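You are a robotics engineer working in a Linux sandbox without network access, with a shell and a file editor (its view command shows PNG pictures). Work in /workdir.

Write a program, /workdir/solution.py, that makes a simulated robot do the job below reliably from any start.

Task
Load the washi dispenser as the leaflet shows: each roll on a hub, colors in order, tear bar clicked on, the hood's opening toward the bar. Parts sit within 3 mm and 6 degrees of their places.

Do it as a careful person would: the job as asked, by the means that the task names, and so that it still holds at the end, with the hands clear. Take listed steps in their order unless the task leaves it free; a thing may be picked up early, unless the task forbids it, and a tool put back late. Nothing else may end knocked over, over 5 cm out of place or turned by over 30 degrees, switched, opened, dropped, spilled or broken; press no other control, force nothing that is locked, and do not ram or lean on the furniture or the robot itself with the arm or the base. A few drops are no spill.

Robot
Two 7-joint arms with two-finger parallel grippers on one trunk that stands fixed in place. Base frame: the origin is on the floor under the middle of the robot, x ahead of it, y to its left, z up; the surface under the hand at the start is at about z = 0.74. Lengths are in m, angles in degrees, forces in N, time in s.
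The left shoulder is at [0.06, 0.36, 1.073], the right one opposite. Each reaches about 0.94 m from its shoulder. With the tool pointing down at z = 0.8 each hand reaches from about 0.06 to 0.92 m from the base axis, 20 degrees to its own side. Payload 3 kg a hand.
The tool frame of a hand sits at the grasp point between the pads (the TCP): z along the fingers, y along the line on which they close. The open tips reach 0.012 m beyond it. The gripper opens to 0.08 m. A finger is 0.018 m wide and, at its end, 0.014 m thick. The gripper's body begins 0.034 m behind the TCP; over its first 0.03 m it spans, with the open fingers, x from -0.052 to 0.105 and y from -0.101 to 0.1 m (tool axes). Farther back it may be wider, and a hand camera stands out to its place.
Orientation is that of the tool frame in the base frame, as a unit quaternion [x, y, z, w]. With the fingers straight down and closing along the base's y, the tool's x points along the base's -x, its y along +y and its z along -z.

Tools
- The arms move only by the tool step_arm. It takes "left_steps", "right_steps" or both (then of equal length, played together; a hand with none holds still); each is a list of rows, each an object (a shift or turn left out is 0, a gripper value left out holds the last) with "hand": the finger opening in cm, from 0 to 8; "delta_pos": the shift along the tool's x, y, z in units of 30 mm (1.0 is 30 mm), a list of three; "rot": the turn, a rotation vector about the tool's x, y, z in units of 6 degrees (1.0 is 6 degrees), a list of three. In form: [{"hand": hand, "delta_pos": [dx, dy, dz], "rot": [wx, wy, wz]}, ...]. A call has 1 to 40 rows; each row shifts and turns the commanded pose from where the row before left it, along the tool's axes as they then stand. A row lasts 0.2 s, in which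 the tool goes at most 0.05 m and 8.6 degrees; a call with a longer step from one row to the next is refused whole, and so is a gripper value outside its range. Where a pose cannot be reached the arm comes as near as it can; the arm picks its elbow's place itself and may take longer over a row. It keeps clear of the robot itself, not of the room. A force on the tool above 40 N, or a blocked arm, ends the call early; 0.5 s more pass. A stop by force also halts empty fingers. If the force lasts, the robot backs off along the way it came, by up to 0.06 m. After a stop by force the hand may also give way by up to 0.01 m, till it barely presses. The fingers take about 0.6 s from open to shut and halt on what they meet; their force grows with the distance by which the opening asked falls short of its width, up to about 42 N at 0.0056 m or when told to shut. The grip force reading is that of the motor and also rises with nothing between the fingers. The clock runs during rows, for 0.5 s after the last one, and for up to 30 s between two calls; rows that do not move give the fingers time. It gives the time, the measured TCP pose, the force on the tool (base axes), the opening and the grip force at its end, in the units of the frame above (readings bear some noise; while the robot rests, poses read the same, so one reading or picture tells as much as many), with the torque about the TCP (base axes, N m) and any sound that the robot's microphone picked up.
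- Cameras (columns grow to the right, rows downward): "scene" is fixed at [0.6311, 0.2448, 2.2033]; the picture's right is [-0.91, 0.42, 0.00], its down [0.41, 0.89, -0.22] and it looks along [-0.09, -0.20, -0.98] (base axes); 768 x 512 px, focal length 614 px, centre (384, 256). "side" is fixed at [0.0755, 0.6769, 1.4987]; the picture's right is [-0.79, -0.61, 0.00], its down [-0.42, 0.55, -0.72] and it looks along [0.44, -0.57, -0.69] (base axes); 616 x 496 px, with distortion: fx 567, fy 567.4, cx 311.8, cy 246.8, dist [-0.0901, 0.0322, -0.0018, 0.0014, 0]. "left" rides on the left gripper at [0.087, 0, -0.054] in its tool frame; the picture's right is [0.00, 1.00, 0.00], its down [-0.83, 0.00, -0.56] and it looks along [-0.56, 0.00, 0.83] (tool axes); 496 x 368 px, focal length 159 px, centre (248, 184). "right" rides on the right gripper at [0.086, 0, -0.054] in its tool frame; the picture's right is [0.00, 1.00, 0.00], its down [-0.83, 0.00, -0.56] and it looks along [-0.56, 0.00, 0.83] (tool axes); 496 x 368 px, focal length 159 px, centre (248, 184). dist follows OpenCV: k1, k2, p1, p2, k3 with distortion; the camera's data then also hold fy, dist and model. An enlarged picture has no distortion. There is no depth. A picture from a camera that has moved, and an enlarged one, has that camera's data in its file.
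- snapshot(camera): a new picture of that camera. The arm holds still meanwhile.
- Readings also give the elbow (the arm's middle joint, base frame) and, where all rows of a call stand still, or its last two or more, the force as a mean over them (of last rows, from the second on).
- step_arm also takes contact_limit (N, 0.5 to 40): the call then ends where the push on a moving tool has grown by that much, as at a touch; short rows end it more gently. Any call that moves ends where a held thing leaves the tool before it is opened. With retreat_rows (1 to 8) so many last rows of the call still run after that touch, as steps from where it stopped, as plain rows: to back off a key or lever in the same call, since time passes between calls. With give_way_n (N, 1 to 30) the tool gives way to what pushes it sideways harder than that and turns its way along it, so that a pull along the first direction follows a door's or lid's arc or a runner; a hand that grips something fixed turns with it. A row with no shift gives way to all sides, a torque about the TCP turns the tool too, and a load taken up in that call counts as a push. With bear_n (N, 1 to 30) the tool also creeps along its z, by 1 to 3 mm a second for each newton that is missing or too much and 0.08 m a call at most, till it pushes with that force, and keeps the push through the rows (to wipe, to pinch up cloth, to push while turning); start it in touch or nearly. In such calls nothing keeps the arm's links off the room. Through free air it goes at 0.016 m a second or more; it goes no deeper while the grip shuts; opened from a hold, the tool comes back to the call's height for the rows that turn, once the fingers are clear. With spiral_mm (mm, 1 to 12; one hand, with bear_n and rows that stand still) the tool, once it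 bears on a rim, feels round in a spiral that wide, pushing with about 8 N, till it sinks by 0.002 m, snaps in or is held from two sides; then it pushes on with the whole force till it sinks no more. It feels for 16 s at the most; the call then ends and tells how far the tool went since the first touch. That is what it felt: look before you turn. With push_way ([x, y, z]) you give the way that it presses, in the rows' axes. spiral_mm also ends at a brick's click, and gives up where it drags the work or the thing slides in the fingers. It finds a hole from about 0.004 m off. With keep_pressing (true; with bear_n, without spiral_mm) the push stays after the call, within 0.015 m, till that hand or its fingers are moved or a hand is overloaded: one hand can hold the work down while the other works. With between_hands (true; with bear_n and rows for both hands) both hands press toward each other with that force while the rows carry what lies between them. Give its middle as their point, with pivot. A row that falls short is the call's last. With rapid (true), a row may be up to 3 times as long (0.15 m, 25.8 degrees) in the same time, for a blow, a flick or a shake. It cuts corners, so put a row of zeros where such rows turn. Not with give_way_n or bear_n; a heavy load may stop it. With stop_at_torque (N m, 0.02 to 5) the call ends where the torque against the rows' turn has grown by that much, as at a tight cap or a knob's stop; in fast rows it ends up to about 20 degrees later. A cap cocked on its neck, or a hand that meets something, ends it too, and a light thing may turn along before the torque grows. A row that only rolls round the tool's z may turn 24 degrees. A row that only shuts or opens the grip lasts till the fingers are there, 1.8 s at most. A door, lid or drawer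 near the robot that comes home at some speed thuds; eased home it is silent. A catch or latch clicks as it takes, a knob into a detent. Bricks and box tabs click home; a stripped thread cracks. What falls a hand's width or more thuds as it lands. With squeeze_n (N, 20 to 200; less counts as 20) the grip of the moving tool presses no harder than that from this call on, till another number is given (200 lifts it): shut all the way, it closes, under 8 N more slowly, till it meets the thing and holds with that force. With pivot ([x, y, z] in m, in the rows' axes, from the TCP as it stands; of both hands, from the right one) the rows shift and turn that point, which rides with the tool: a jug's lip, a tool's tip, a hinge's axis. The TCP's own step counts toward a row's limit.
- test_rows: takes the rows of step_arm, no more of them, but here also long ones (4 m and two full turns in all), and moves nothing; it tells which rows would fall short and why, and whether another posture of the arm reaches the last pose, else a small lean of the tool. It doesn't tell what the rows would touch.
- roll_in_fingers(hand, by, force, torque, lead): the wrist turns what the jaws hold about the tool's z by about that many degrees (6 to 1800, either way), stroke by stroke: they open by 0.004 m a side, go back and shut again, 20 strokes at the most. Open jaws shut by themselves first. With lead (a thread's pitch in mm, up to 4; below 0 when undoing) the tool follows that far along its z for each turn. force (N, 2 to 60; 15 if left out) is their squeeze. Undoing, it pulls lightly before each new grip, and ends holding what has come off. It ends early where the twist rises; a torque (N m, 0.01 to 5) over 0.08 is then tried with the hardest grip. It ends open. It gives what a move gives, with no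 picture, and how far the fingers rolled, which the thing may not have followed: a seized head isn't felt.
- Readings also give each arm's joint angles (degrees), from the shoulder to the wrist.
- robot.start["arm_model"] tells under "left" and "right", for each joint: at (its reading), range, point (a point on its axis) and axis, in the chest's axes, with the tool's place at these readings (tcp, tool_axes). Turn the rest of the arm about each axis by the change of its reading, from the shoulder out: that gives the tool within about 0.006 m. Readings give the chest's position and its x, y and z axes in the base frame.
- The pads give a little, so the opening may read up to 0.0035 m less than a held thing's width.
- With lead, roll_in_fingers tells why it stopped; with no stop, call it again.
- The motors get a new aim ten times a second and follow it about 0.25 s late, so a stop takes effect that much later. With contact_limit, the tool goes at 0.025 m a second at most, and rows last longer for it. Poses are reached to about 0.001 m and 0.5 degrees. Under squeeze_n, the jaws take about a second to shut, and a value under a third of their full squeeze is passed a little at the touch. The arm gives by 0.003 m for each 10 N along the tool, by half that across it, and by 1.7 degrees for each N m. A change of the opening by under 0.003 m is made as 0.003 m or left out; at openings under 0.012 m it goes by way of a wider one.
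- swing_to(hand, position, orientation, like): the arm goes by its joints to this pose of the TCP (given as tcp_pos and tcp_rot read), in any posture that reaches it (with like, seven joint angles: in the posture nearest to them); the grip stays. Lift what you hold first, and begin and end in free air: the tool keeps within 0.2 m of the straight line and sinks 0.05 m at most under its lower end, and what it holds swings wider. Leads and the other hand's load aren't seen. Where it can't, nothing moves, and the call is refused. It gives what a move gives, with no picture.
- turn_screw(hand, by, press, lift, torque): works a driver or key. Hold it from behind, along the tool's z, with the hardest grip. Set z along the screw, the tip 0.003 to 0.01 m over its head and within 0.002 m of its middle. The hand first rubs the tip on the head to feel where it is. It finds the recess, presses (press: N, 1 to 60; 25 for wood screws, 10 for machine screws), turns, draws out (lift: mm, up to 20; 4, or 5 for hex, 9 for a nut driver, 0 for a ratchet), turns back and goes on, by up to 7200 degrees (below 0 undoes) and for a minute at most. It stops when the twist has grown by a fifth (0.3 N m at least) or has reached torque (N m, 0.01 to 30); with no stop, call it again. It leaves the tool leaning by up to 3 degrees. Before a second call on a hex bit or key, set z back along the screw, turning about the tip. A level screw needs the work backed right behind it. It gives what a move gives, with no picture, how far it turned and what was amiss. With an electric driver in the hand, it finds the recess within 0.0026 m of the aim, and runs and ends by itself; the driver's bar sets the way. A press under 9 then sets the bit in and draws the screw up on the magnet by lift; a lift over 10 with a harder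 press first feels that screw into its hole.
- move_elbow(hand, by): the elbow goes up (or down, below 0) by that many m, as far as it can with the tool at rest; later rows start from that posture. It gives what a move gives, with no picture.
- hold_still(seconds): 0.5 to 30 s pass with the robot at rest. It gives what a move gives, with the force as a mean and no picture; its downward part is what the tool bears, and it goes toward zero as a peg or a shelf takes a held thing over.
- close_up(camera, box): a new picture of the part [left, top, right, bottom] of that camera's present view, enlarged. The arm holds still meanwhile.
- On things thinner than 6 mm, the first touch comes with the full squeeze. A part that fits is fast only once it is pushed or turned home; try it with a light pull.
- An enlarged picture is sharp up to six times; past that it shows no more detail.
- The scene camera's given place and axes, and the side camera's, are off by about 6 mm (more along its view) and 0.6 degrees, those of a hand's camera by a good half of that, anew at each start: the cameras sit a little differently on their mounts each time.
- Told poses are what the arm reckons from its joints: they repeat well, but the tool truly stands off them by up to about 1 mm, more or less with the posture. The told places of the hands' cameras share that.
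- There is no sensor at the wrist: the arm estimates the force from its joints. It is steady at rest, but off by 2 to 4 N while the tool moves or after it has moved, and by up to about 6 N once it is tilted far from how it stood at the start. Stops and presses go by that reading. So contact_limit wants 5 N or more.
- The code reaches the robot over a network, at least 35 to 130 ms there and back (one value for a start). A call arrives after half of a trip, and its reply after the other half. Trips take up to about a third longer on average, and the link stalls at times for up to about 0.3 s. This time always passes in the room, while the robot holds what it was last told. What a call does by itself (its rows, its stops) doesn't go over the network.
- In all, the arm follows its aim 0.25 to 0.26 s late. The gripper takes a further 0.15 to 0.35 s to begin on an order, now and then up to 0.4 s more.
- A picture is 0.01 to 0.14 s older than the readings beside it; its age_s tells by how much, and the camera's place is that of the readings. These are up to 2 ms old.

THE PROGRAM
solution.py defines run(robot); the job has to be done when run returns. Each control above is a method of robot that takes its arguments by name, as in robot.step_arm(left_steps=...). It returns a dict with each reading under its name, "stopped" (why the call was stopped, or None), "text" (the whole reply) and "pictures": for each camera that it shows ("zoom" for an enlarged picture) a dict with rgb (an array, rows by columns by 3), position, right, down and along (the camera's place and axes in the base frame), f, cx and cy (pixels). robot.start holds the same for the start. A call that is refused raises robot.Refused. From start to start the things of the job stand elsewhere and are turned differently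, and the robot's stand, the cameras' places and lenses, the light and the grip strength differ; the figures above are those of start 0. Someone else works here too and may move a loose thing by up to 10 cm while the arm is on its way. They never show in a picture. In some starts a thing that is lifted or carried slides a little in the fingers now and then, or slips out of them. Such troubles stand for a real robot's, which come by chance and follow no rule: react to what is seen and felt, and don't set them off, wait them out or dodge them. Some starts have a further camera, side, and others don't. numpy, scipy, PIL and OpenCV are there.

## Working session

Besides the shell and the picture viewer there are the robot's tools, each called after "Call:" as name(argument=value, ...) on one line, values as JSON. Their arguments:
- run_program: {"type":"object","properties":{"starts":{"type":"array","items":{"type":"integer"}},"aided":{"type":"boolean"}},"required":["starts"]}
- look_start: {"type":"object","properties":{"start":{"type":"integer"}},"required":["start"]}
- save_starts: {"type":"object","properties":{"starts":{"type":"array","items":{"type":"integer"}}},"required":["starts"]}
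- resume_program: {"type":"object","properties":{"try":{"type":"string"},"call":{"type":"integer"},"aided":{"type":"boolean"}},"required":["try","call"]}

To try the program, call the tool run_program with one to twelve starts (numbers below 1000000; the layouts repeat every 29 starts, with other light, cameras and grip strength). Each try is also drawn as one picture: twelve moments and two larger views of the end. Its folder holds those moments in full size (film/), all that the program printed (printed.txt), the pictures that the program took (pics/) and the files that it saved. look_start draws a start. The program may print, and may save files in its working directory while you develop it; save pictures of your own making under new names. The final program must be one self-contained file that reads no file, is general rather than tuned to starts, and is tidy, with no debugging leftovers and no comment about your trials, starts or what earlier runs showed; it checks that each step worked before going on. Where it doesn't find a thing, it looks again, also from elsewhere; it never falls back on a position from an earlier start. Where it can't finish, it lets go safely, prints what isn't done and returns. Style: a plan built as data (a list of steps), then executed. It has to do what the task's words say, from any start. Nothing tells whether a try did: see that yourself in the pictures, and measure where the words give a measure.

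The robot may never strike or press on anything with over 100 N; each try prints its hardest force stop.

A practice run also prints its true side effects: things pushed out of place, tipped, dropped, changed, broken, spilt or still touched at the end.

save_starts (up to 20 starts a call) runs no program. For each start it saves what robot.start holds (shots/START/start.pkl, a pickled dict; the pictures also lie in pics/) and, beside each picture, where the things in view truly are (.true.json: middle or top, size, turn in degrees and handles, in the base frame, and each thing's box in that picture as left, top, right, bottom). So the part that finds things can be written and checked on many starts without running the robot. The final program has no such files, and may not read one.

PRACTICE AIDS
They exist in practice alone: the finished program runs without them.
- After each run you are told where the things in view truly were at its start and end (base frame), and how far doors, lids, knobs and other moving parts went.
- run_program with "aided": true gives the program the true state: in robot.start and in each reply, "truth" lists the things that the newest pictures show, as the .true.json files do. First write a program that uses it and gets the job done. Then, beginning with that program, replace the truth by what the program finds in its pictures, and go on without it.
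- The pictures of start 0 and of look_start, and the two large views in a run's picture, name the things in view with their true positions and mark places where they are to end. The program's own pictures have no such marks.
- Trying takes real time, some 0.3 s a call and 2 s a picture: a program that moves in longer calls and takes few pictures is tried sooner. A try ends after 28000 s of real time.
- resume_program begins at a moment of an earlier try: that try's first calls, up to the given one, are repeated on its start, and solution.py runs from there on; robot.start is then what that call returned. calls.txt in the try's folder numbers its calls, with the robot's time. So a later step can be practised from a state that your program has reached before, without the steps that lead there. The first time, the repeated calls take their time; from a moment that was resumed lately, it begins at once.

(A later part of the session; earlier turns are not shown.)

```bash
cd /workdir; cat src/g_finding.py; cat dev/late.py dev/plan.py dev/dbg.py
```

```text
# ---------------------------------------------------------------- finding things

# Where the hands look from: ahead of and beside the board's middle, height, yaw and pitch.
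STATIONS = [(0.0, 0.2, 0.29, 0, 8), (-0.05, 0.3, 0.26, -60, 0), (-0.03, 0.18, 0.24, 45, 0)]


def find_board(bench):
    """Looks for the board from where the hands are, and from higher up until two sightings agree."""
    regions = [shift(x, y, BOARD_Z) @ turns('z', *np.arange(-102, -77, 1.5))
               for x in np.linspace(0.3, 0.78, 5) for y in either_way(0, 0.15)]
    belief, sightings = stiffness((50, 50, 5), (0.5, 0.5, 10)), []
    for x in (None, 0.5, 0.38, 0.6):
        if x is not None:
            for arm in bench.arms:
                arm.move(raised(arm.pose, 0.02), tool_at([x, arm.sign * 0.22, TABLE_Z + 0.36]))
        views = [bench.look(arm, None) for arm in bench.arms]
        fit = strongest(best_fit(BOARD, views, guesses, 0.09, belief, tries=2) for guesses in regions)
        if fit.share > 0.15:
            if any(apart(fit.pose, earlier)[0] < 0.025 for earlier in sightings):
                bench.board = on_board(fit.pose)
                return
            sightings.append(fit.pose)
    raise Trouble('the board is not in sight')


def find_leaflet(bench, arm):
    """The best match for the leaflet, which leans back behind the board."""
    view = bench.look(arm, apply(bench.board, box(both(300), (110, 310), (-9, 200)) * MM))
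    leaning = np.array([shift(0, 0.21, z * MM) @ turn('z', yaw) @ turn('x', 60)
                        for yaw in range(-16, 17, 2) for z in (-10, -5, 0)])
    fit = strongest(best_fit(LEAFLET, [view], bench.board @ shift(x * MM) @ leaning, 0.04,
                             stiffness((50, 50, 6), (2, 2, 10))) for x in range(-120, 121, 40))
    return strongest([fit, search(LEAFLET, [view], fit.pose, 15, (2, 2, 3), np.eye(4))])


def read_leaflet(bench):
    """Takes the order of the colours from the leaflet's view from above, once two readings agree."""
    readings = []
    for arm, aside in zip(bench.arms * 2, (0.03, -0.06, -0.03, -0.12)):
        bench.travel(arm, tool_at(bench.board[:3, 3] + [-0.01, aside, 0.25], 0, -12), 0.08)
        fit = find_leaflet(bench, arm)
        view = bench.look(arm, apply(fit.pose, box((0, 195), (0, 95), [0]) * MM))
        if fit.share > 0.3 and view.sees(apply(fit.pose, box(range(10, 161, 15), (27, 63), [0]) * MM)).all():
            hues = printed_hues(view, fit.pose)
            if any(np.abs(wrap(hues - earlier)).max() < 40 for earlier in readings):
                for roll, printed in zip(bench.rolls, hues):
                    roll.hue = printed
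                bench.leaflet = fit.pose
                return
            readings.append(hues)
    raise Trouble('the leaflet cannot be read')


def printed_hues(view, leaflet):
    """The hues of the rolls in the leaflet's view from above, from the first bay to the last."""
    def colour(us, vs):
        return view.colours(apply(leaflet, box(us, vs, [0]) * MM)).mean(axis=0)

    paper, plate = colour((8, 10, 12), range(25, 65, 4)), colour(range(40, 160, 4), (27, 29))
    readings = [np.array([colour(u + offset + np.linspace(-4, 4, 5), np.linspace(40, 63, 15))
                          for u in 50.5 + 24.73 * np.arange(BAY_COUNT)]) for offset in range(-10, 11)]
    stripes = max(readings, key=lambda colours: np.linalg.norm(unit(colours) - unit(plate), axis=1).sum())
    return np.array([hue(stripe[None] / paper) for stripe in stripes])


def calibrate_camera(bench, arm):
    """Learns how a hand camera sits on its mount by looking at the base from several sides."""
    line = bench.base.middle() - arm.shoulder
    sightings, rough = [], bench.base.pose
    for yaw in np.degrees(np.arctan2(line[1], line[0])) + arm.sign * np.array([75, 0, -75, -150]):
        bench.go_and_see(arm, bench.base.middle() + 0.02 * UP, yaw)
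        view = bench.look(arm, apply(rough, box(both(85), both(55), (0, 45)) * MM), bench.base)
        fit = best_fit(BASE, [view], [raised(rough, z * MM) for z in range(-8, 9, 4)], 0.022, stiffness(20, 3), tries=3)
        if fit.share > BASES.least_share:
            sightings.append((view.pose, fit.pose))
    if len(sightings) < 3:
        raise Trouble(f'the {arm.side} camera did not find the base again')
    arm.correction, pose = calibrate(sightings)
    arm.calibrated = True
    bench.place_base(pose)


def recognise_roll(views, pose):
    """Tells a bare roll from one with a hub in it: (shape, fit)."""
    upward = pose if pose[2, 2] > 0 else pose @ turn('x', 180)
    poses = [upward, upward @ turn('x', 180)] if tilt(upward) > 60 else [upward]
    looks = [(shape, refine(shape, views, pose, stiffness(1, 3), 1.5 * MM))
             for shape in (ROLL, ROLL_WITH_HUB_UP, ROLL_ON_HUB) for pose in poses]
    return max(looks, key=lambda look: look[1].share)


def recognise_bar(views, pose):
    """Tells on which of its faces the tear bar lies; its holes show unless that is a side."""
    fits = [strongest(search(BAR, views, pose @ rolled(a + flip, 4.5), 2, (6, 2, 1)) for flip in (0, 180))
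            for a in (0, 90)]
    level, on_side = sorted(fits, key=lambda fit: -abs(fit.pose[2, 2]))
    return level if holes_show(views, level.pose) > 0.25 else on_side


def recognise_hood(views, fit):
    """Tells by its handle whether the hood lies as it seemed to, or rolled over."""
    if handle_shows(views, fit.pose):
        return fit
    others = [search(HOOD, views, fit.pose @ rolled(a, HOOD_Z / 2), 8, HOODS.doubt) for a in (90, 180, 270)]
    return strongest([other for other in others if handle_shows(views, other.pose)] or [fit])


def seeds(bench, kind, overview, count):
    """Where something like this kind of part shows among what isn't known yet: (strength, place) each."""
    arm, view = overview
    length, width, height = kind.patch
    chart = Chart(view, [bench.board[0, 3], bench.board[1, 3] + arm.sign * 0.22, TABLE_Z + height * MM], 0.28, 2 * MM)
    rays = chart.points.reshape(-1, 3) - view.eye
    ground = view.eye + rays * (BOARD_Z - view.eye[2]) / rays[:, 2:]
    unexplained = cv2.erode(np.uint8(bench.focus(view).sees(ground)).reshape(chart.shown.shape), np.ones((5, 5)))
    local, sheet = (apply(inverse(pose), chart.points) for pose in (bench.board, bench.leaflet))
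    allowed = (np.abs(local[..., 1]) < 0.26) & (arm.sign * local[..., 0] < 0.02) & chart.shown
    allowed &= (sheet[..., 2] > 0) | (np.abs(sheet[..., 0]) > 0.21)
    return spots(chart, kind.likeness(chart.rgb / table_colour(chart)) * unexplained, allowed, length, width, count)


def along_ray(eye, place, poses, landmark):
    """The poses, each moved over its own level to where the eye sees its landmark in line with the place."""
    poses = np.array(poses)
    marks = apply(poses, landmark)
    poses[:, :3, 3] += eye + np.outer((marks[:, 2] - eye[2]) / (place[2] - eye[2]), place - eye) - marks
    return poses


def sighting_at(bench, kind, place, fallen):
    """Takes a close look at a place from the stations: the best match for this kind as (shape, fit, views)."""
    around = place + box(*[both(0.8 * kind.shape.radius + 0.018)] * 2, both(0.03))
    arms = sorted(bench.arms, key=lambda arm: arm.sign * (bench.board[1, 3] - place[1]))
    views = [bench.look(arm, around) for arm in (arms if kind in (BARS, HOODS) else arms[:1])]
    guesses = shift(*place[:2]) @ np.array(kind.guesses)
    if kind is BASES:
        loaded = base_shape(*(i for i, roll in enumerate(bench.rolls) if roll.mounted))
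        return BASE, best_fit(loaded, views, guesses, 0.035, stiffness(20, 3), tries=6), views
    fit = best_fit(kind.shape, views, guesses, 0.022, tries=6)
    if fallen and fit.share < kind.sure_share:
        guesses = along_ray(views[0].eye, place, kind.after_a_fall, kind.landmark)
        fit = strongest([fit, best_fit(kind.shape, views, guesses, max(0.022, kind.shape.radius / 2), tries=8)])
    fit = strongest([fit, search(kind.shape, views, fit.pose, 6, kind.doubt)])
    return *(recognise_roll(views, fit.pose) if kind is ROLLS else (kind.shape, fit)), views


def agree(shape, a, b):
    """Tells whether two sightings of a thing agree on its place and on the line of its axis."""
    axis = 2 if shape.turned else 0
    return (np.linalg.norm(apply(a, shape.middle) - apply(b, shape.middle)) < 8 * MM
            and abs(angle(a[:3, axis], b[:3, axis]) - 90) > 70)


def scan(bench, parts, overviews, earlier):
    """Tries likely places until these parts of one kind are found.

    A doubtful match counts only where it agrees with an earlier sighting; the others are given back.
    """
    kind, missing, doubtful = parts[0].kind, list(parts), []
    places = [(np.inf, apply(pose, kind.shape.middle)) for pose in earlier]
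    places += [seed for overview in overviews for seed in seeds(bench, kind, overview, len(parts) + 6)]
    fallen = kind.shape.turned or parts[0].lifted
    if kind in (BARS, HOODS) and fallen:
        places.append((0.1, apply(bench.base.pose @ parts[0].seat, kind.landmark)))

    def free(point):
        covered = [roll for roll in bench.rolls if roll.mounted and kind is HOODS]
        return all(solids.distance(apply(inverse(pose), point)) > 4 * MM
                   for solids, pose in bench.obstacles(bench.base, *covered) if solids is not BOARD.bulk)

    def mistaken(pose, views):
        """The base's rail looks much like the tear bar, and the board's nests like the clear hood."""
        if kind is BARS:
            return BASE.solids.distance(apply(inverse(bench.base.pose) @ pose, BAR.middle)) < 2 * MM
        return kind is HOODS and not handle_shows(views, pose)

    for strength, place in sorted(places, key=lambda seed: -seed[0]):
        if not (missing and strength > 0.03 and free(place)):
            continue
        shape, fit, views = sighting_at(bench, kind, place, fallen)
        if fit.share < 0.8 * kind.least_share or not free(apply(fit.pose, shape.middle)) or mistaken(fit.pose, views):
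            continue
        if fit.share > kind.sure_share or any(agree(kind.shape, fit.pose, before) for before in earlier):
            part = missing.pop(0)
            part.shape, part.pose = shape, fit.pose
            if kind is ROLLS:
                part.seen_hue = roll_hue(views[0], fit.pose)
        else:
            doubtful.append(fit.pose)
    return doubtful


def roll_hue(view, pose):
    points = np.vstack([ring(20, z) for z in both(8.05)] + [ring(23.05, z) for z in (-4, 0, 4)])
    points = apply(pose, points * MM)
    return hue(view.colours(points[view.behind([(ROLL.solids, pose)]).sees(points)]))


def sort_rolls(bench, rolls):
    """Hands what was seen of the loose rolls to the bays whose colours they match."""
    seen = [(roll.pose, roll.shape, roll.seen_hue) for roll in rolls if roll.pose is not None]
    misfits = wrap(np.subtract.outer([roll.hue for roll in rolls], [sighting[2] for sighting in seen])) ** 2
    for roll in rolls:
        roll.pose = None
    for i, j in zip(*linear_sum_assignment(misfits)):
        rolls[i].pose, rolls[i].shape, rolls[i].seen_hue = seen[j]
        if len(seen) == len(rolls):
            rolls[i].hue = rolls[i].seen_hue
        if in_place(bench, rolls[i], rolls[i].pose, 7, 20):
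            rolls[i].pose, rolls[i].shape = bench.base.pose @ rolls[i].seat, ROLL_ON_HUB


def overlook(bench):
    """Takes both hands to the next pair of stations; gives each camera's view of its half of the board."""
    ahead, aside, height, yaw, pitch = STATIONS[bench.surveys % len(STATIONS)]
    x, y = bench.board[:2, 3]
    for arm in sorted(bench.arms, key=lambda arm: arm.sign * (arm.pose[1, 3] - y)):
        station = tool_at([x + ahead, y + arm.sign * aside, TABLE_Z + height], arm.sign * yaw, pitch)
        bench.travel(arm, station, None if arm.load else 0.08, alone=False)
    halves = [box(x + np.array(both(0.24)), y + arm.sign * np.array([-0.06, 0.5]), [BOARD_Z]) for arm in bench.arms]
    overviews = [(arm, bench.look(arm, half, *bench.parts)) for arm, half in zip(bench.arms, halves)]
    if all(arm.calibrated for arm in bench.arms):
        bench.board = on_board(best_fit(BOARD, [view for _, view in overviews], bench.board @ turns('z', -1, 0, 1),
                                        0.02, stiffness((20, 20, 2), (0.3, 0.3, 3))).pose)
    return overviews


def survey(bench, kinds=(BASES, HOODS, ROLLS, BARS, HUBS)):
    """Finds afresh every part of these kinds that is not in a hand, from as many stations as it takes."""
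    sought = [part for part in bench.parts if part.kind in kinds and part not in bench.loads()]
    loose = {kind: [part for part in sought if part.kind is kind and not part.mounted] for kind in kinds}
    earlier = {kind: [part.pose for part in loose[kind] if part.pose is not None] for kind in kinds}

    def missing(kind):
        parts = [part for part in loose[kind] if part.pose is None]
        if kind is HUBS:
            wanted = sum(roll.shape is ROLL for roll in bench.rolls)
            return parts[:max(wanted - sum(hub.pose is not None for hub in bench.hubs), 0)]
        return parts

    bench.up_to_date, overviews = False, overlook(bench)
    for part in sought:
        part.pose = None
    for kind in kinds:
        for attempt in range(len(STATIONS)):
            if not missing(kind):
                break
            if attempt > 0:
                bench.surveys += 1
                overviews = overlook(bench)
            earlier[kind] += scan(bench, missing(kind), overviews, earlier[kind])
            if kind is ROLLS:
                sort_rolls(bench, loose[ROLLS])
        if bench.base.pose is None and bench.bar.mounted:  # it hardly shows under a fallen hood
            bench.base.pose = earlier[BASES][0]
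        require(bench.base)
        bench.place_base(bench.base.pose)
    bench.up_to_date = HUBS in kinds


def require(*parts):
    for part in parts:
        if part.pose is None:
            raise Trouble(f'the {part.name} is not in sight')


def inspect(bench, arm, part, earlier=(), millimetres=6):
    """Measures a part from where the hand is, together with earlier views of it."""
    view = bench.look(arm, part.shape.surroundings(part.pose, (millimetres + 3) * MM), part)
    fit = search(part.shape, [*earlier, view], part.pose, millimetres, part.kind.doubt)
    if refine(part.shape, [view], fit.pose, stiffness(0.3, 0.3), MM).share < 0.8 * part.kind.least_share:
        raise Trouble(f'the {part.name} is not where it was')
    part.pose = fit.pose
    return view


def look_from_both_sides(bench, part, yaw):
    """Views of a part along this yaw and against it, by the nearer hand."""
    arm, views = min(bench.arms, key=lambda arm: np.linalg.norm(arm.shoulder - part.middle())), []
    for way in sorted([yaw, yaw + 180], key=lambda way: abs(wrap(way - heading(arm.pose @ FINGERS_DOWN)))):
        bench.go_and_see(arm, part.middle(), way)
        views.append(bench.look(arm, part.shape.surroundings(part.pose, 0.015), part))
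    return views


def find_opening(bench, hood, views):
    """Tells on which side the hood is open, with views from more sides where that hardly shows."""
    def evidence():
        return sum(openness(view, hood.pose, -1) - openness(view, hood.pose, 1) for view in views)

    for yaw in 60, 120:
        if abs(evidence()) < 0.3:
            views = views + look_from_both_sides(bench, hood, heading(hood.pose) + yaw)
    if evidence() < 0:
        hood.pose = hood.pose @ turn('z', 180)


def examine(bench, part):
    """Tells how the tear bar or the hood lies; gives the views that show it."""
    views = look_from_both_sides(bench, part, heading(part.pose) + 90)
    fit = search(part.shape, views, part.pose, 8, part.kind.doubt)
    fit = recognise_bar(views, fit.pose) if part.kind is BARS else recognise_hood(views, fit)
    if fit.share < part.kind.least_share:
        raise Trouble(f'the {part.name} is not where it was')
    part.pose = fit.pose
    if part.kind is HOODS and tilt(part.pose) < 45:
        find_opening(bench, part, views)
    return views


def track(bench, part, views):
    """Measures the base, or a roll, that lies flat and about where it was."""
    views, belief = [bench.focus(view, part) for view in views], stiffness((3, 3, 1), (0.3, 0.3, 1))
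    fit = likelier(refine(part.shape, views, part.pose, belief, 3 * MM),
                   best_fit(part.shape, views, part.pose @ turns('z', -1, 0, 1), 5 * MM, belief, tries=3))
    if fit.share < 0.6 * part.kind.least_share:
        raise Trouble(f'the {part.name} is not where it was')
    part.pose = fit.pose
    bench.place_base(bench.base.pose)


def in_place(bench, part, pose, millimetres, degrees):
    """Tells whether this pose of a part is that near to its place on the base."""
    place = bench.base.pose @ part.seat
    distance = np.linalg.norm(apply(pose, part.kind.shape.middle) - apply(place, part.kind.shape.middle))
    turned = 90 - abs(90 - angle(pose[:3, 2], place[:3, 2])) if part.shape.turned else apart(pose, place)[1]
    return distance < millimetres * MM and turned < degrees


def confirm_mounted(bench, part, views):
    """Tells from these views whether a part sits in its place, and notes it."""
    track(bench, bench.base, views)
    place, views = bench.base.pose @ part.seat, [bench.focus(view, part) for view in views]
    fit = strongest([refine(part.shape, views, place, stiffness(2, 2)), search(part.shape, views, place, 4, (3, 3, 3))])
    part.mounted = fit.share > 0.65 * part.kind.least_share and in_place(bench, part, fit.pose, 2.8, 5.5)
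    bench.place_base(bench.base.pose)
    return part.mounted
# practice only: resume with the rolls and the bar already mounted
_init = Bench.__init__
def _init2(self, robot):
    robot.start = dict(robot.start, pictures={s: robot._r.snapshot(camera=s)['pictures'][s] for s in ('left', 'right')})
    _init(self, robot)
    for r in self.rolls: r.mounted, r.shape = True, ROLL_ON_HUB
    self.bar.mounted = self.hood.lifted = True
Bench.__init__ = _init2
_wrap('grip', lambda r, a, *x: f'w {r * 1000:.2f}', Arm)
import sys; sys.path.insert(0,'/workdir/dev')
from lib import *
import pickle,glob
class R:
    Refused=RuntimeError
    def __init__(s): s.start=pickle.load(open('/workdir/shots/0/start.pkl','rb'))
def fake(board,yaw=-90):
    b=Bench(R()); b.board=shift(*board,BOARD_Z)@turn('z',yaw); b.leaflet=b.board@shift(0,0.21,-0.005)@turn('x',60)
    for a in b.arms: a.pose=a.rest
    return b
def restore(run,i=-1):
    st=pickle.load(open(sorted(glob.glob(f'/workdir/runs/{run}' if '_' in str(run) else f'/workdir/runs/*_start{run}'))[-1]+'/bench.pkl','rb'))[i]
    b=fake((0,0)); b.board,b.leaflet=st['board'],st['leaflet']
    import lib
    for p,(pose,shape,mounted) in zip(b.parts,st['parts']): p.pose,p.shape,p.mounted=pose,getattr(lib,shape),mounted
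    return b


# ================================================================ development harness
import pickle, sys, time, traceback
_LOG, _VIEWS, _S = open('log.txt', 'w'), [], dict(depth=0, truth=[], t=0.0, calls=0)
_NAMES = {id(v): k for k, v in list(globals().items()) if isinstance(v, (Shape,))}
_SOL = {id(v.solids): k for k, v in list(globals().items()) if isinstance(v, Shape)}
def log(*a):
    print(f"{_S['t']:5.0f} c{_S['calls']:<3} v{len(_VIEWS):<3}", ' ' * _S['depth'], *a, file=_LOG, flush=True)
def _f(x, n=1): return '(' + ','.join(f'{v:.{n}f}' for v in np.ravel(x)) + ')'
def vs_truth(part):
    if part.pose is None: return f'{part.name}: none'
    key = {ROLLS: 'roll', HUBS: 'hub', BARS: 'bar', HOODS: 'hood', BASES: 'base'}[part.kind]
    m = apply(part.pose, part.kind.shape.middle)
    s = f'{part.name} {_NAMES[id(part.shape)]} {_f(m, 3)} t{tilt(part.pose):.0f}' + ('' if part.shape.turned else f' y{heading(part.pose):.1f}')
    T = [t for t in _S['truth'] if key in t['name']]
    if T:
        t = min(T, key=lambda t: np.linalg.norm(t['centre'] - m))
        s += f" err{_f((m - t['centre']) * 1000)} T{t['tilt']:.0f}" + ('' if part.shape.turned else f" Y{t['yaw']}")
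    return s
def seat_error(part):
    key = {ROLLS: 'roll', BARS: 'bar', HOODS: 'hood'}[part.kind]
    B = [t for t in _S['truth'] if 'base' in t['name']]; T = [t for t in _S['truth'] if key in t['name']]
    if not (B and T): return part.name
    base = shift(*B[0]['centre'][:2], BOARD_Z) @ turn('z', B[0]['yaw']); m = apply(base @ part.seat, part.kind.shape.middle)
    t = min(T, key=lambda t: np.linalg.norm(t['centre'] - m))
    return f"{t['name']} {_f((t['centre'] - m) @ base[:3, :3] * 1000)} T{t['tilt']:.0f}" + (f" dY{wrap(t['yaw'] - B[0]['yaw']):.0f}" if key != 'roll' else '')
class _Robot:
    def __init__(s, r): s._r = r; s.start = r.start; s.Refused = r.Refused
    def __getattr__(s, n):
        def call(**k):
            rep = getattr(s._r, n)(**k); _S['calls'] += 1
            _S['t'] = rep.get('time_s', _S['t'])
            if n == 'close_up': _S['truth'] = rep.get('truth', []); _S['pic'] = rep['pictures']['zoom']
            if n == 'test_rows' and 'every row is in reach' not in rep['text']: log('test_rows:', rep['text'][:160].replace('\n', ' '))
            if rep.get('stopped'): log('STOP', rep['stopped'][:150])
            for line in rep.get('text', '').split('\n'):
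                if 'heard' in line: log('SOUND', line[:100])
            return rep
        return call
_look = Bench.look
def _look2(bench, self, points, *subjects):
    v = _look(bench, self, points, *subjects); p = _S['pic']
    v.rec = dict(side=self.side, tool=self.pose, width=self.width, corr=self.correction, truth=_S['truth'], fits={},
                 who=[f.name for f in traceback.extract_stack()[-7:-1] if f.name not in ('w', 'look', '<listcomp>', '<lambda>', 'execute')][-2:],
                 blockers=[(_SOL[id(s)], q) for s, q in v.blockers if id(s) in _SOL], load=self.load and (_NAMES[id(self.load.shape)], self.load.pose),
                 jpg=cv2.imencode('.jpg', p['rgb'][..., :3], [1, 97])[1], cam={k: p[k] for k in p if k != 'rgb'})
    _VIEWS.append(v.rec); return v
Bench.look = _look2
_print = print
def print(*a, **k):
    if 'file' not in k:
        _S['n'] = _S.get('n', 0) + 1; log('PRINT', *a)
        a = [str(x)[:130] for x in a]
        if _S['n'] > 4 and not a[0].startswith(('Not done', 'The disp', 'Trace', 'FINAL')): return
    _print(*a, **k)
_refine = refine
def refine(shape, views, pose, belief, reach=2 * MM):
    f = _refine(shape, views, pose, belief, reach)
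    for v in views:
        if hasattr(v, 'rec'):
            old = v.rec['fits'].get(_NAMES.get(id(shape), 'BASE'))
            if old is None or f.evidence > old[2]: v.rec['fits'][_NAMES.get(id(shape), 'BASE')] = (getattr(v, 'frame', np.eye(4)) @ f.pose, f.share, f.evidence)
    return f
_within = View.within
def _within2(v, axes):
    w = _within(v, axes); w.frame = getattr(v, 'frame', np.eye(4)) @ axes; return w
View.within = _within2
def _shares(n=1): return ' '.join(f'{k}:{f[1]:.2f}' for r in _VIEWS[-n:] for k, f in r['fits'].items())
def _wrap(name, after=None, owner=None):
    fn = getattr(owner, name) if owner else globals()[name]
    def w(*a, **k):
        if after is None: log('>', name, *[x.name for x in a if isinstance(x, Part)], *[x.side for x in a if isinstance(x, Arm)])
        _S['depth'] += 1; t = time.process_time()
        try: r = fn(*a, **k)
        except Trouble as e:
            log('!', name, e, _shares()); raise
        finally: _S['depth'] -= 1
        if after: log(name, after(r, *a), *([f'[{time.process_time() - t:.0f}s]'] if time.process_time() - t > 3 else []))
        return r
    setattr(owner, name, w) if owner else globals().__setitem__(name, w)
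for _n in 'insert_hub hang_roll click_bar put_hood_on ferry hand_over set_down withdraw turn_bar_over empty_hands drag_clear poise_over'.split(): _wrap(_n)
def _tool(p): return f"{_f(p[:3, 3], 3)} yaw{heading(p @ FINGERS_DOWN):.0f} lean{angle(p[:3, 2], -UP):.0f}"
_wrap('survey', lambda r, b, *a: ''.join('\n        ' + vs_truth(p) + (f' h{p.seen_hue:.0f}' if p.kind is ROLLS else '') for p in b.parts if p.pose is not None))
_wrap('find_leaflet', lambda r, b, a: f'{a.side} {r.share:.2f}')
_wrap('printed_hues', lambda r, *a: _f(r, 0))
_wrap('find_board', lambda r, b: f'{_shares(8)} {_f(b.board[:2, 3], 3)}')
_wrap('read_leaflet', lambda r, b: f'{_shares(2)} {_f([x.hue for x in b.rolls], 0)}')
_wrap('calibrate_camera', lambda r, b, a: f'{a.side} {_shares(4)} {_f(change_between(np.eye(4), a.correction) * 1000)} {vs_truth(b.base)}')
_wrap('inspect', lambda r, b, a, p, *x: f'{_shares()} {vs_truth(p)}')
_wrap('examine', lambda r, b, p: f'{_shares(1)} {vs_truth(p)} ' + (_f([openness(v, p.pose, s) for s in (-1, 1) for v in r], 2) if p.kind is HOODS else f'holes {holes_show(r, p.pose):.2f}'))
_wrap('measure_load', lambda r, b, a, *x: f'{_shares()} w{a.width * 1000:.1f} held{_f(inverse(a.grasp)[:3, 3] * 1000)} ax{_f(np.degrees(a.grasp[2, :3]), 0)} {vs_truth(a.load)}')
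_wrap('track', lambda r, b, f, v, *x: f'{_shares(1)} {vs_truth(f)}')
_wrap('confirm_mounted', lambda r, b, p, v: f'{r} {_shares()} {seat_error(p)}')
_wrap('roll_hue', lambda r, *a: f'{r:.0f}') if 0 else None
_wrap('unwind', lambda r, a: f'{a.side} {_f(a.joints, 0)}', Arm)
_wrap('travel', lambda r, b, a, *x: f'{a.side[0]} {_tool(a.pose)} J{_f(a.joints, 0)}', Bench)
_wrap('choose', lambda r, *a: 'none' if r is None else f'{r.part.name} {r.arm.side} cost {r.cost:.1f} {_tool(r.part.pose @ r.spin @ r.grasp)}', Bench)
_wrap('feel', lambda r, a, *x: f'short {r * 1000:.1f}', Arm)
_STATES = []
_choose = Bench.choose
def _choose2(b, *a, **k):
    _STATES.append(dict(board=b.board, leaflet=b.leaflet, t=_S['t'], parts=[(p.pose, _NAMES[id(p.shape)], p.mounted) for p in b.parts])); return _choose(b, *a, **k)
Bench.choose = _choose2
_run = run
def run(robot):
    try: _run(_Robot(robot))
    except Exception: log(traceback.format_exc()); _print(traceback.format_exc()[-600:])
    finally:
        log('END cpu', round(time.process_time())); pickle.dump(_VIEWS, open('views.pkl', 'wb')); pickle.dump(_STATES, open('bench.pkl', 'wb'))
_wrap('vantage', lambda r, b, a, f, s, h: f'{_f((r - raised(f.pose @ s @ a.grasp, h))[:3, 3] * 1000, 0)}')
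```

```bash
cd /workdir; cat src/d_arm.py; sed -n 1,209p src/b_shapes.py
```

```text
# ---------------------------------------------------------------- arms

UPPER_ARM, FOREARM, FOREARM_BEND = 0.3266, 0.3928, np.radians(12.1)
WRIST_OFFSET, WRIST_TO_TCP = 0.088, 0.2104
TWIST_RANGE = (-209, 119)
ROW_SHIFT, ROW_TURN, MAX_ROWS = 0.03, 6.0, 40


class Arm:
    """One arm with its gripper and camera. Moves start from the measured pose."""

    def __init__(self, robot, side):
        self.robot, self.side = robot, side
        self.sign = 1 if side == 'left' else -1
        self.shoulder = np.add(robot.start['arm_model'][side]['point'][1], robot.start['chest position'])
        self.load = self.grasp = None
        self.sounds, self.mishaps = [], []
        self.read(robot.start)
        self.lens = View(robot.start['pictures'][side], np.eye(4)).within(self.pose)
        self.correction, self.calibrated = np.eye(4), False
        self.rest = tool_at([0.55, self.sign * 0.6, TABLE_Z + 0.31])

    def read(self, reply):
        self.pose = shift(*reply[self.side + '_tcp_pos'])
        self.pose[:3, :3] = Rotation.from_quat(reply[self.side + '_tcp_rot']).as_matrix()
        self.width = reply[self.side + '_width']
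        self.joints = reply[self.side + '_joint angles']
        self.stopped = reply.get('stopped')
        self.sounds += [line for line in reply.get('text', '').splitlines() if line.startswith('heard')]
        if self.load:
            self.load.pose = self.pose @ inverse(self.grasp)

    def posture(self, poses):
        """With the elbow up: the span from shoulder to wrist, the bend of the wrist and its last joint's angle."""
        x, y, z = (poses[..., :3, i] for i in range(3))
        knuckle = poses[..., :3, 3] - WRIST_TO_TCP * z
        forearm = knuckle - self.shoulder
        for _ in range(5):
            out = unit(forearm - np.sum(forearm * z, axis=-1, keepdims=True) * z)
            line = knuckle - WRIST_OFFSET * out - self.shoulder
            span = np.linalg.norm(line, axis=-1)
            cosine = (FOREARM ** 2 + span ** 2 - UPPER_ARM ** 2) / (2 * FOREARM * span)
            slope = np.arcsin(line[..., 2] / span) - np.arccos(np.clip(cosine, -1, 1)) - FOREARM_BEND
            forearm = unit(line * [1, 1, 0]) * np.cos(slope)[..., None] + UP * np.sin(slope)[..., None]
        twist = self.sign * np.degrees(np.arctan2(-np.sum(out * y, axis=-1), -np.sum(out * x, axis=-1)))
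        middle = np.mean(TWIST_RANGE)
        return span, angle(forearm, z), middle + wrap(twist - middle)

    def strain(self, poses):
        """The cost of holding the tool at these poses; infinite where they are out of reach."""
        span, bend, twist = self.posture(poses)
        to_other_arm = apply(poses, [0, 0, -WRIST_TO_TCP]) - self.shoulder * [1, -1, 1]
        # What must not get too small: its value, its least, what is ample, and the cost at the least.
        margins = [(UPPER_ARM + FOREARM - span, 0.003, 0.05, 3.6),
                   (span, 0.21, 0.28, 4),
                   (bend, 8, 30, 3.5),
                   (np.minimum(twist - TWIST_RANGE[0], TWIST_RANGE[1] - twist), 6, 40, 2.3),
                   (np.linalg.norm(to_other_arm[..., :2], axis=-1), 0.24, 0.38, 6)]
        return sum(np.where(value > least, cost * ramp(value, ample, least) ** 2, np.inf)
                   for value, least, ample, cost in margins)

    def ill_luck(self, poses):
        """A surcharge on poses like those at which something has gone wrong."""
        costs = np.zeros(len(poses))
        for mishap in self.mishaps:
            near = np.linalg.norm(poses[:, :3, 3] - mishap[:3, 3], axis=-1) < 0.09
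            turned = Rotation.from_matrix(mishap[:3, :3].T @ poses[:, :3, :3]).magnitude()
            costs += near * (0.7 + 2.3 * np.exp(-(turned / 0.4) ** 2))
        return costs

    def _angles(self, pose, twist=None):
        """A pose's yaw, wound the way that keeps the last joint within its range, and its lean after that."""
        yaw = heading(swing(pose[:3, 2], -UP) @ pose @ FINGERS_DOWN)
        lean = turn('z', -yaw) @ pose @ FINGERS_DOWN
        twist = self.posture(pose)[2] if twist is None else twist
        line = pose[:3, 3] - self.shoulder
        expected = self.sign * twist + np.degrees(np.arctan2(line[1], line[0]))
        return Rotation.from_matrix(lean[:3, :3]).as_rotvec(), expected + wrap(yaw - expected)

    def poses_along(self, path, step, swivel):
        poses = [self.pose]
        lean, yaw = self._angles(self.pose, self.joints[6])
        for goal in path:
            start = poses[-1]
            goal_lean, goal_yaw = self._angles(goal)
            distance, turned = apart(start, goal)
            if distance < 0.15 and turned < 20:
                goal_yaw = yaw + wrap(goal_yaw - yaw)
            turned = np.hypot(goal_yaw - yaw, np.degrees(np.linalg.norm(goal_lean - lean))) * 1.1
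            count = int(np.ceil(max(distance / step, turned / swivel, 1)))
            for t in np.arange(1, count + 1) / count:
                turning = turn('z', yaw + t * (goal_yaw - yaw)) @ spin(lean + t * (goal_lean - lean))
                poses.append(shift(*(start[:3, 3] + t * (goal[:3, 3] - start[:3, 3]))) @ turning @ FINGERS_DOWN)
            lean, yaw = goal_lean, goal_yaw
        return np.array(poses)

    def rows(self, path, step, swivel):
        poses = self.poses_along(path, step, swivel)
        return [{'delta_pos': (change[:3, 3] / ROW_SHIFT).tolist(),
                 'rot': (Rotation.from_matrix(change[:3, :3]).as_rotvec(degrees=True) / ROW_TURN).tolist()}
                for change in inverse(poses[:-1]) @ poses[1:]]

    def can_follow(self, path):
        try:
            reply = self.robot.test_rows(**{self.side + '_steps': self.rows(path, 0.2, 30)[:MAX_ROWS]})
        except self.robot.Refused:
            return False
        return 'every row is in reach' in reply['text']

    def send(self, rows, **options):
        for first in range(0, len(rows), MAX_ROWS):
            self.read(self.robot.step_arm(**{self.side + '_steps': rows[first:first + MAX_ROWS]}, **options))
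            if self.stopped:
                break

    def move(self, *path, opening=None):
        """Goes along the path through free air, more gently with a load."""
        rows = self.rows(path, 0.03 if self.load else 0.045, 8.0)
        if opening is not None:
            rows[0]['hand'] = 100 * opening
        self.send(rows)
        distance, turned = apart(self.pose, path[-1])
        if self.stopped or distance > 0.02 or turned > 5:
            raise Trouble(f'the {self.side} arm did not get where it was sent ({self.stopped})')

    def wound(self):
        """The shoulder's first and third joints can wind against each other until one is at its end."""
        return abs(self.joints[2]) > 40

    def unwind(self):
        """Swings back into the usual posture. At the place of rest that hardly moves the hand."""
        line = self.pose[:3, 3] - self.shoulder
        usual = [-self.sign * np.degrees(np.arctan2(line[1], line[0])), 0, 0, 120, 0, 60, self.posture(self.pose)[2]]
        self.read(self.robot.swing_to(hand=self.side, position=self.pose[:3, 3].tolist(), like=np.array(usual).tolist(),
                                      orientation=Rotation.from_matrix(self.pose[:3, :3]).as_quat().tolist()))

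    def settle(self, goal, within=0.4 * MM):
        """Closes in on a pose nearby."""
        for _ in range(3):
            distance, turned = apart(self.pose, goal)
            if distance > within or turned > 0.35:
                self.move(goal)

    def feel(self, goal, force=8.0, step=0.005):
        """Goes slowly toward the goal until it touches something; tells how far short it ended."""
        self.send(self.rows([goal], step, 3.0), contact_limit=force)
        return apart(self.pose, goal)[0]

    def grip(self, opening, force=200):
        self.send([{'hand': 100 * opening}], squeeze_n=force)
        return self.width

    def parked(self):
        return apart(self.pose, self.rest)[0] < 0.02

    def hand(self):
        return [(finger_solids(round(self.width / MM)), self.pose), (PALM, self.pose)]

    def look(self, points, other):
        """A view from the hand camera, enlarged to show these points (if any); the other hand may be in it."""
        size = self.lens.size
        seen = np.array([[0, 0], size])
        if points is not None:
            camera = self.pose @ self.lens.pose @ self.correction
            seen = np.clip(self.lens.project(apply(self.lens.pose @ inverse(camera), points)), 0, size)
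        half = size / 2 * np.clip(np.max(np.ptp(seen, axis=0) / size), 1 / 6, 1)
        middle = np.clip((seen.min(axis=0) + seen.max(axis=0)) / 2, half, size - half)
        reply = self.robot.close_up(camera=self.side, box=np.concatenate([middle - half, middle + half]).tolist())
        return View(reply['pictures']['zoom'], self.correction, self.hand() + other.hand())


# ---------------------------------------------------------------- shapes

def box(xs, ys, zs):
    return np.array(list(itertools.product(xs, ys, zs)), float)


def both(value):
    return -value, value


def ring(radius, z, x=0.0, y=0.0, sides=40):
    a = np.linspace(0, 2 * np.pi, sides + 1)
    return np.column_stack([x + radius * np.cos(a), y + radius * np.sin(a), np.full_like(a, z)])


def lathe(*profile, **place):
    """Corners of a turned solid, from (radius, z) pairs."""
    return np.vstack([ring(radius, z, **place)[1:] for radius, z in profile])


def frame(xs, ys, z):
    return box(xs, ys, [z])[[0, 1, 3, 2, 0]]


def edges_of(corners):
    """The edges of a convex solid: both ends and the normals of the two faces that meet there."""
    hull = ConvexHull(corners)
    for i, (triangle, neighbours) in enumerate(zip(hull.simplices, hull.neighbors)):
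        for k, j in enumerate(neighbours):
            first, second = hull.equations[i, :3], hull.equations[j, :3]
            if j > i and first @ second < 0.9999:
                yield (*corners[np.delete(triangle, k)], first, second)


class Solids:
    """A union of convex solids, kept as the planes of their faces and as probes along their edges."""

    def __init__(self, solids):
        faces = [np.unique(ConvexHull(corners * MM).equations.round(6), axis=0) for corners in solids]
        self.starts = np.cumsum([0] + [len(planes) for planes in faces[:-1]])
        self.normals, self.offsets = np.vstack(faces)[:, :3], np.vstack(faces)[:, 3]
        self.corners = np.vstack(solids) * MM
        self.probes = np.vstack([self.corners] + [np.linspace(a, b, 2 + int(np.linalg.norm(b - a) / 7))[1:-1] * MM
                                                  for corners in solids for a, b, _, _ in edges_of(corners)])
        self.low, self.high = self.corners.min(axis=0), self.corners.max(axis=0)
        self.middle = (self.low + self.high) / 2
        self.radius = np.linalg.norm(self.corners - self.middle, axis=1).max()

    def distance(self, points):
        """A lower bound of each point's distance; below zero inside."""
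        return np.maximum.reduceat(points @ self.normals.T + self.offsets, self.starts, axis=-1).min(axis=-1)

    def gap(self, other, placed):
        """The distance to other solids that are placed so in the frame of these."""
        rough = np.linalg.norm(apply(placed, other.middle) - self.middle) - self.radius - other.radius
        if rough > 0.035:
            return rough
        return min(self.distance(apply(placed, other.probes)).min(),
                   other.distance(apply(inverse(placed), self.probes)).min())

    def hide(self, points, eye):
        """Tells which points a solid hides from the eye."""
        hidden, ways, way = np.zeros(len(points), bool), unit(points - eye), self.middle - eye
        near = np.linalg.norm(np.cross(ways, way), axis=1) < self.radius
        at_point = points[near] @ self.normals.T + self.offsets + 0.15 * MM
        at_eye = self.normals @ eye + self.offsets + 0.15 * MM
        rate = at_eye - at_point
        crossing = -at_point / np.where(rate == 0, 1e-12, rate)
        enters = np.maximum.reduceat(np.where(rate < 0, crossing, 0), self.starts, axis=-1)
        leaves = np.minimum.reduceat(np.where(rate >= 0, crossing, 2), self.starts, axis=-1)
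        hidden[near] = ((enters < leaves) & (leaves < 1)).any(axis=-1)
        return hidden


class Shape:
    """What a thing looks like (points along its edges) and the room it takes (its bulk)."""

    def __init__(self, solids, marks=(), bulk=None, step=2.5, turned=False):
        self.turned = turned
        self.solids = Solids(solids)
        self.bulk = Solids(bulk or solids)
        self.middle, self.radius = self.bulk.middle, self.bulk.radius
        edges = [edge for corners in solids for edge in edges_of(corners)]
        edges += [(a, b, np.zeros(3), np.zeros(3)) for line in marks for a, b in zip(line, line[1:])]
        samples, due = [], 0.0
        for a, b, first, second in edges:
            due += min(np.linalg.norm(np.subtract(b, a)) / step, 30)
            count, due = int(due), due % 1
            samples += [[np.add(a, np.subtract(b, a) * (i + 0.5) / count) * MM,
                         unit(np.subtract(b, a, dtype=float)), first, second] for i in range(count)]
        samples = np.array(samples)
        points, _, first, second = np.swapaxes(samples, 0, 1)
        inside = [self.solids.distance(points + 0.1 * MM * way) < -0.01 * MM
                  for way in (first + second, first - second, second - first)]
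        seam = ~inside[0] & (inside[1] | inside[2]) & (np.sum(first * second, axis=1) < 0.5)
        self.points, self.tangents, self.first, self.second = np.swapaxes(samples[~seam], 0, 1)
        self.sharp = np.sum(self.first * self.second, axis=1) < 0.7

    def surroundings(self, pose, margin):
        """The corners of a box that leaves this margin around the shape."""
        return apply(pose, box(*zip(self.bulk.low - margin, self.bulk.high + margin)))

    def outline(self, eye):
        """The edge points that can be seen from a place in the shape's own frame."""
        facing = [np.sum((eye - self.points) * normals, axis=1) >= 0 for normals in (self.first, self.second)]
        index = np.flatnonzero(np.where(self.sharp, facing[0] | facing[1], facing[0] != facing[1]))
        return index[~self.solids.hide(self.points[index], eye)]


BAY_PITCH, AXLE_Y, AXLE_Z, BAY_COUNT = 32.55, 8.2, 39.5, 5
PEG_X, RAIL_Y, RAIL_Z, PLATE_Z = 72.1, -37.0, 25.5, 11.0
BAYS = [shift((i - BAY_COUNT // 2) * BAY_PITCH * MM, AXLE_Y * MM, AXLE_Z * MM) @ turn('y', 90) @ turn('z', 180)
        for i in range(BAY_COUNT)]
TAPE = lathe((23.05, -8.05), (23.05, 8.05))


@functools.lru_cache(maxsize=None)
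def base_shape(*filled_bays):
    """Origin under the plate's middle, x along the row of bays, the tear bar's rail toward -y."""
    plate = box(both(96.9), both(45), (0, PLATE_Z))
    rail = box(both(81.9), np.add(RAIL_Y, both(5.8)), (PLATE_Z, RAIL_Z))
    horn = [(3.5, PLATE_Z), (18.0, PLATE_Z), (13.15, 44.8), (11.05, 48.8), (6.0, 48.8), (3.5, 44.8)]
    slot = np.add(AXLE_Y, both(3.5))
    posts = []
    for x in (np.arange(BAY_COUNT + 1) - BAY_COUNT / 2) * BAY_PITCH:
        xs = np.add(x, both(5.33))
        posts += [np.vstack([box(xs, [AXLE_Y + side * y], [z]) for y, z in horn]) for side in both(1)]
        posts += [box(xs, slot, (PLATE_Z, 36.5)), box(np.add(x, both(0.95)), slot, (36.5, 45.7))]
    lugs = [box((side * 79.5, side * 86.7), np.add(AXLE_Y, both(26.1)), (PLATE_Z, 18.6)) for side in both(1)]
    pegs = [lathe((2.5, RAIL_Z), (2.5, 31.7), (1.4, 33.7), x=x, y=RAIL_Y, sides=12) for x in both(PEG_X)]
    rolls = [apply(BAYS[i], TAPE * MM) / MM for i in filled_bays]
    return Shape([plate, rail] + posts + lugs + pegs + rolls, bulk=[plate, rail, np.vstack(posts)] + pegs, step=3.0)


def hub_solids(lift=0.0):
    """Origin in the hub's middle, z along its axle toward the flange."""
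    profiles = [[(17.55, 8.5), (17.55, 10.05)], [(13.4, -8), (14.57, -6.4), (14.57, 8.5)],
                [(5.1, -10), (5.1, -8)], [(2.3, -14.5), (3, -13.7), (3, 13.7), (2.3, 14.5)]]
    return [lathe(*profile) + [0, 0, lift] for profile in profiles]


def roll_shape(hub_lift=None):
    """A roll about its middle, bare or with a hub whose middle lies that far above its own."""
    bulk = [lathe((23.5, -8), (23.5, 8), sides=12)]
    marks = [ring(radius, z) for radius in (14.9, 16.5) for z in both(8.05)]
    if hub_lift is None:
        return Shape([TAPE], marks, bulk, step=1.5, turned=True)
    return Shape([TAPE] + hub_solids(hub_lift), marks, bulk + [HUB_BULK + [0, 0, hub_lift]], step=1.5, turned=True)


def bar_shape():
    """Origin under the bar's middle, x along it."""
    body = box(both(82), both(6), (0, 9))
    ridge = np.vstack([box(both(66.2), both(3), [9]), box(both(66.2), [0], [12.3])])
    return Shape([body, ridge], [ring(2.95, z, x, sides=16) for x in both(PEG_X) for z in (0, 9)], step=0.6)


HOOD_X, HOOD_Y, HOOD_Z, OPENING_Z, HANDLE_Z = 90.5, 30.0, 57.0, 34.0, 65.0


def hood_shape():
    """Origin under the hood's middle, x along it, the opening toward -y. Its far edges show too faintly to count."""
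    return Shape([box(both(HOOD_X), both(HOOD_Y), (0, HOOD_Z)), box(both(21.4), both(5.9), (HOOD_Z, 72.5))], step=1.5)


BOARD_X, BOARD_Y = 380.0, 150.0


def board_shape():
    """Origin in the middle of the board's top, x toward the robot's right, with its nests and rests."""
    slab = box(both(BOARD_X), both(BOARD_Y), (-9, 0))
    nests = [box(np.add(x, both(15)), np.add(y, both(15)), (0, 9))
             for x, y in ((164, -96), (240, -96), (316, -96), (202, -26), (278, -26))]
    rests = [box(np.add(x, both(4.5)), np.add(80, both(20.5)), (0, 8)) for x in (201, 291)]
    return Shape([slab] + nests + rests, [frame(both(375), both(145), 0)], nests + rests, step=8.0)


def leaflet_shape():
    """Origin in the middle of the sheet's foot, x to the right, y up the sheet, z toward the reader."""
    sheet = box(both(210), (0, 297), (-1, 0))
    marks = [frame(both(200), (8, 269), 0), frame(both(200), (94.5, 181.5), 0)[1:], box([0], (8, 269), [0]),
             frame((26.5, 174), (11.5, 79.5), 0)] + [box([x], (94.5, 269), [0]) for x in both(100)]
    stand = np.vstack([sheet, box(both(210), [100], [-175])])
    return Shape([sheet], marks, [stand], step=6.0)


@functools.lru_cache(maxsize=None)
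def finger_solids(opening_mm):
    """Both fingers in the tool frame."""
    inner = opening_mm / 2
    sections = ((9, 14, 12), (9, 14.5, -5), (10.5, 25, -21), (10.5, 26, -34))
    return Solids([np.vstack([box(both(x), (side * inner, side * (inner + y)), [z]) for x, y, z in pair])
                   for side in both(1) for pair in (sections[:2], sections[1:])])


def palm_solids():
    """The rest of the gripper in the tool frame: its body, cable box, camera and wrist."""
    body, cable_box = box(both(23), both(103), (-34, -100)), box((-52, -20), both(16), (-45, -80))
    camera = np.vstack([box([x], both(23), [z]) for x, z in ((95, -47), (108, -68), (80, -95), (20, -100), (20, -75))])
    return Solids([body, cable_box, camera, lathe((46, -105), (55, -230), sides=12)])


PALM = palm_solids()
HUB_BULK = lathe((2.3, -14.5), (14.6, -7), (17.6, 8.5), (17.6, 10), (2.3, 14.5), sides=12)
HUB = Shape(hub_solids(), bulk=[HUB_BULK], step=1.5, turned=True)
ROLL, ROLL_ON_HUB, ROLL_WITH_HUB_UP = roll_shape(), roll_shape(-0.5), roll_shape(6.5)
BASE, BAR, HOOD, BOARD, LEAFLET = base_shape(), bar_shape(), hood_shape(), board_shape(), leaflet_shape()
```

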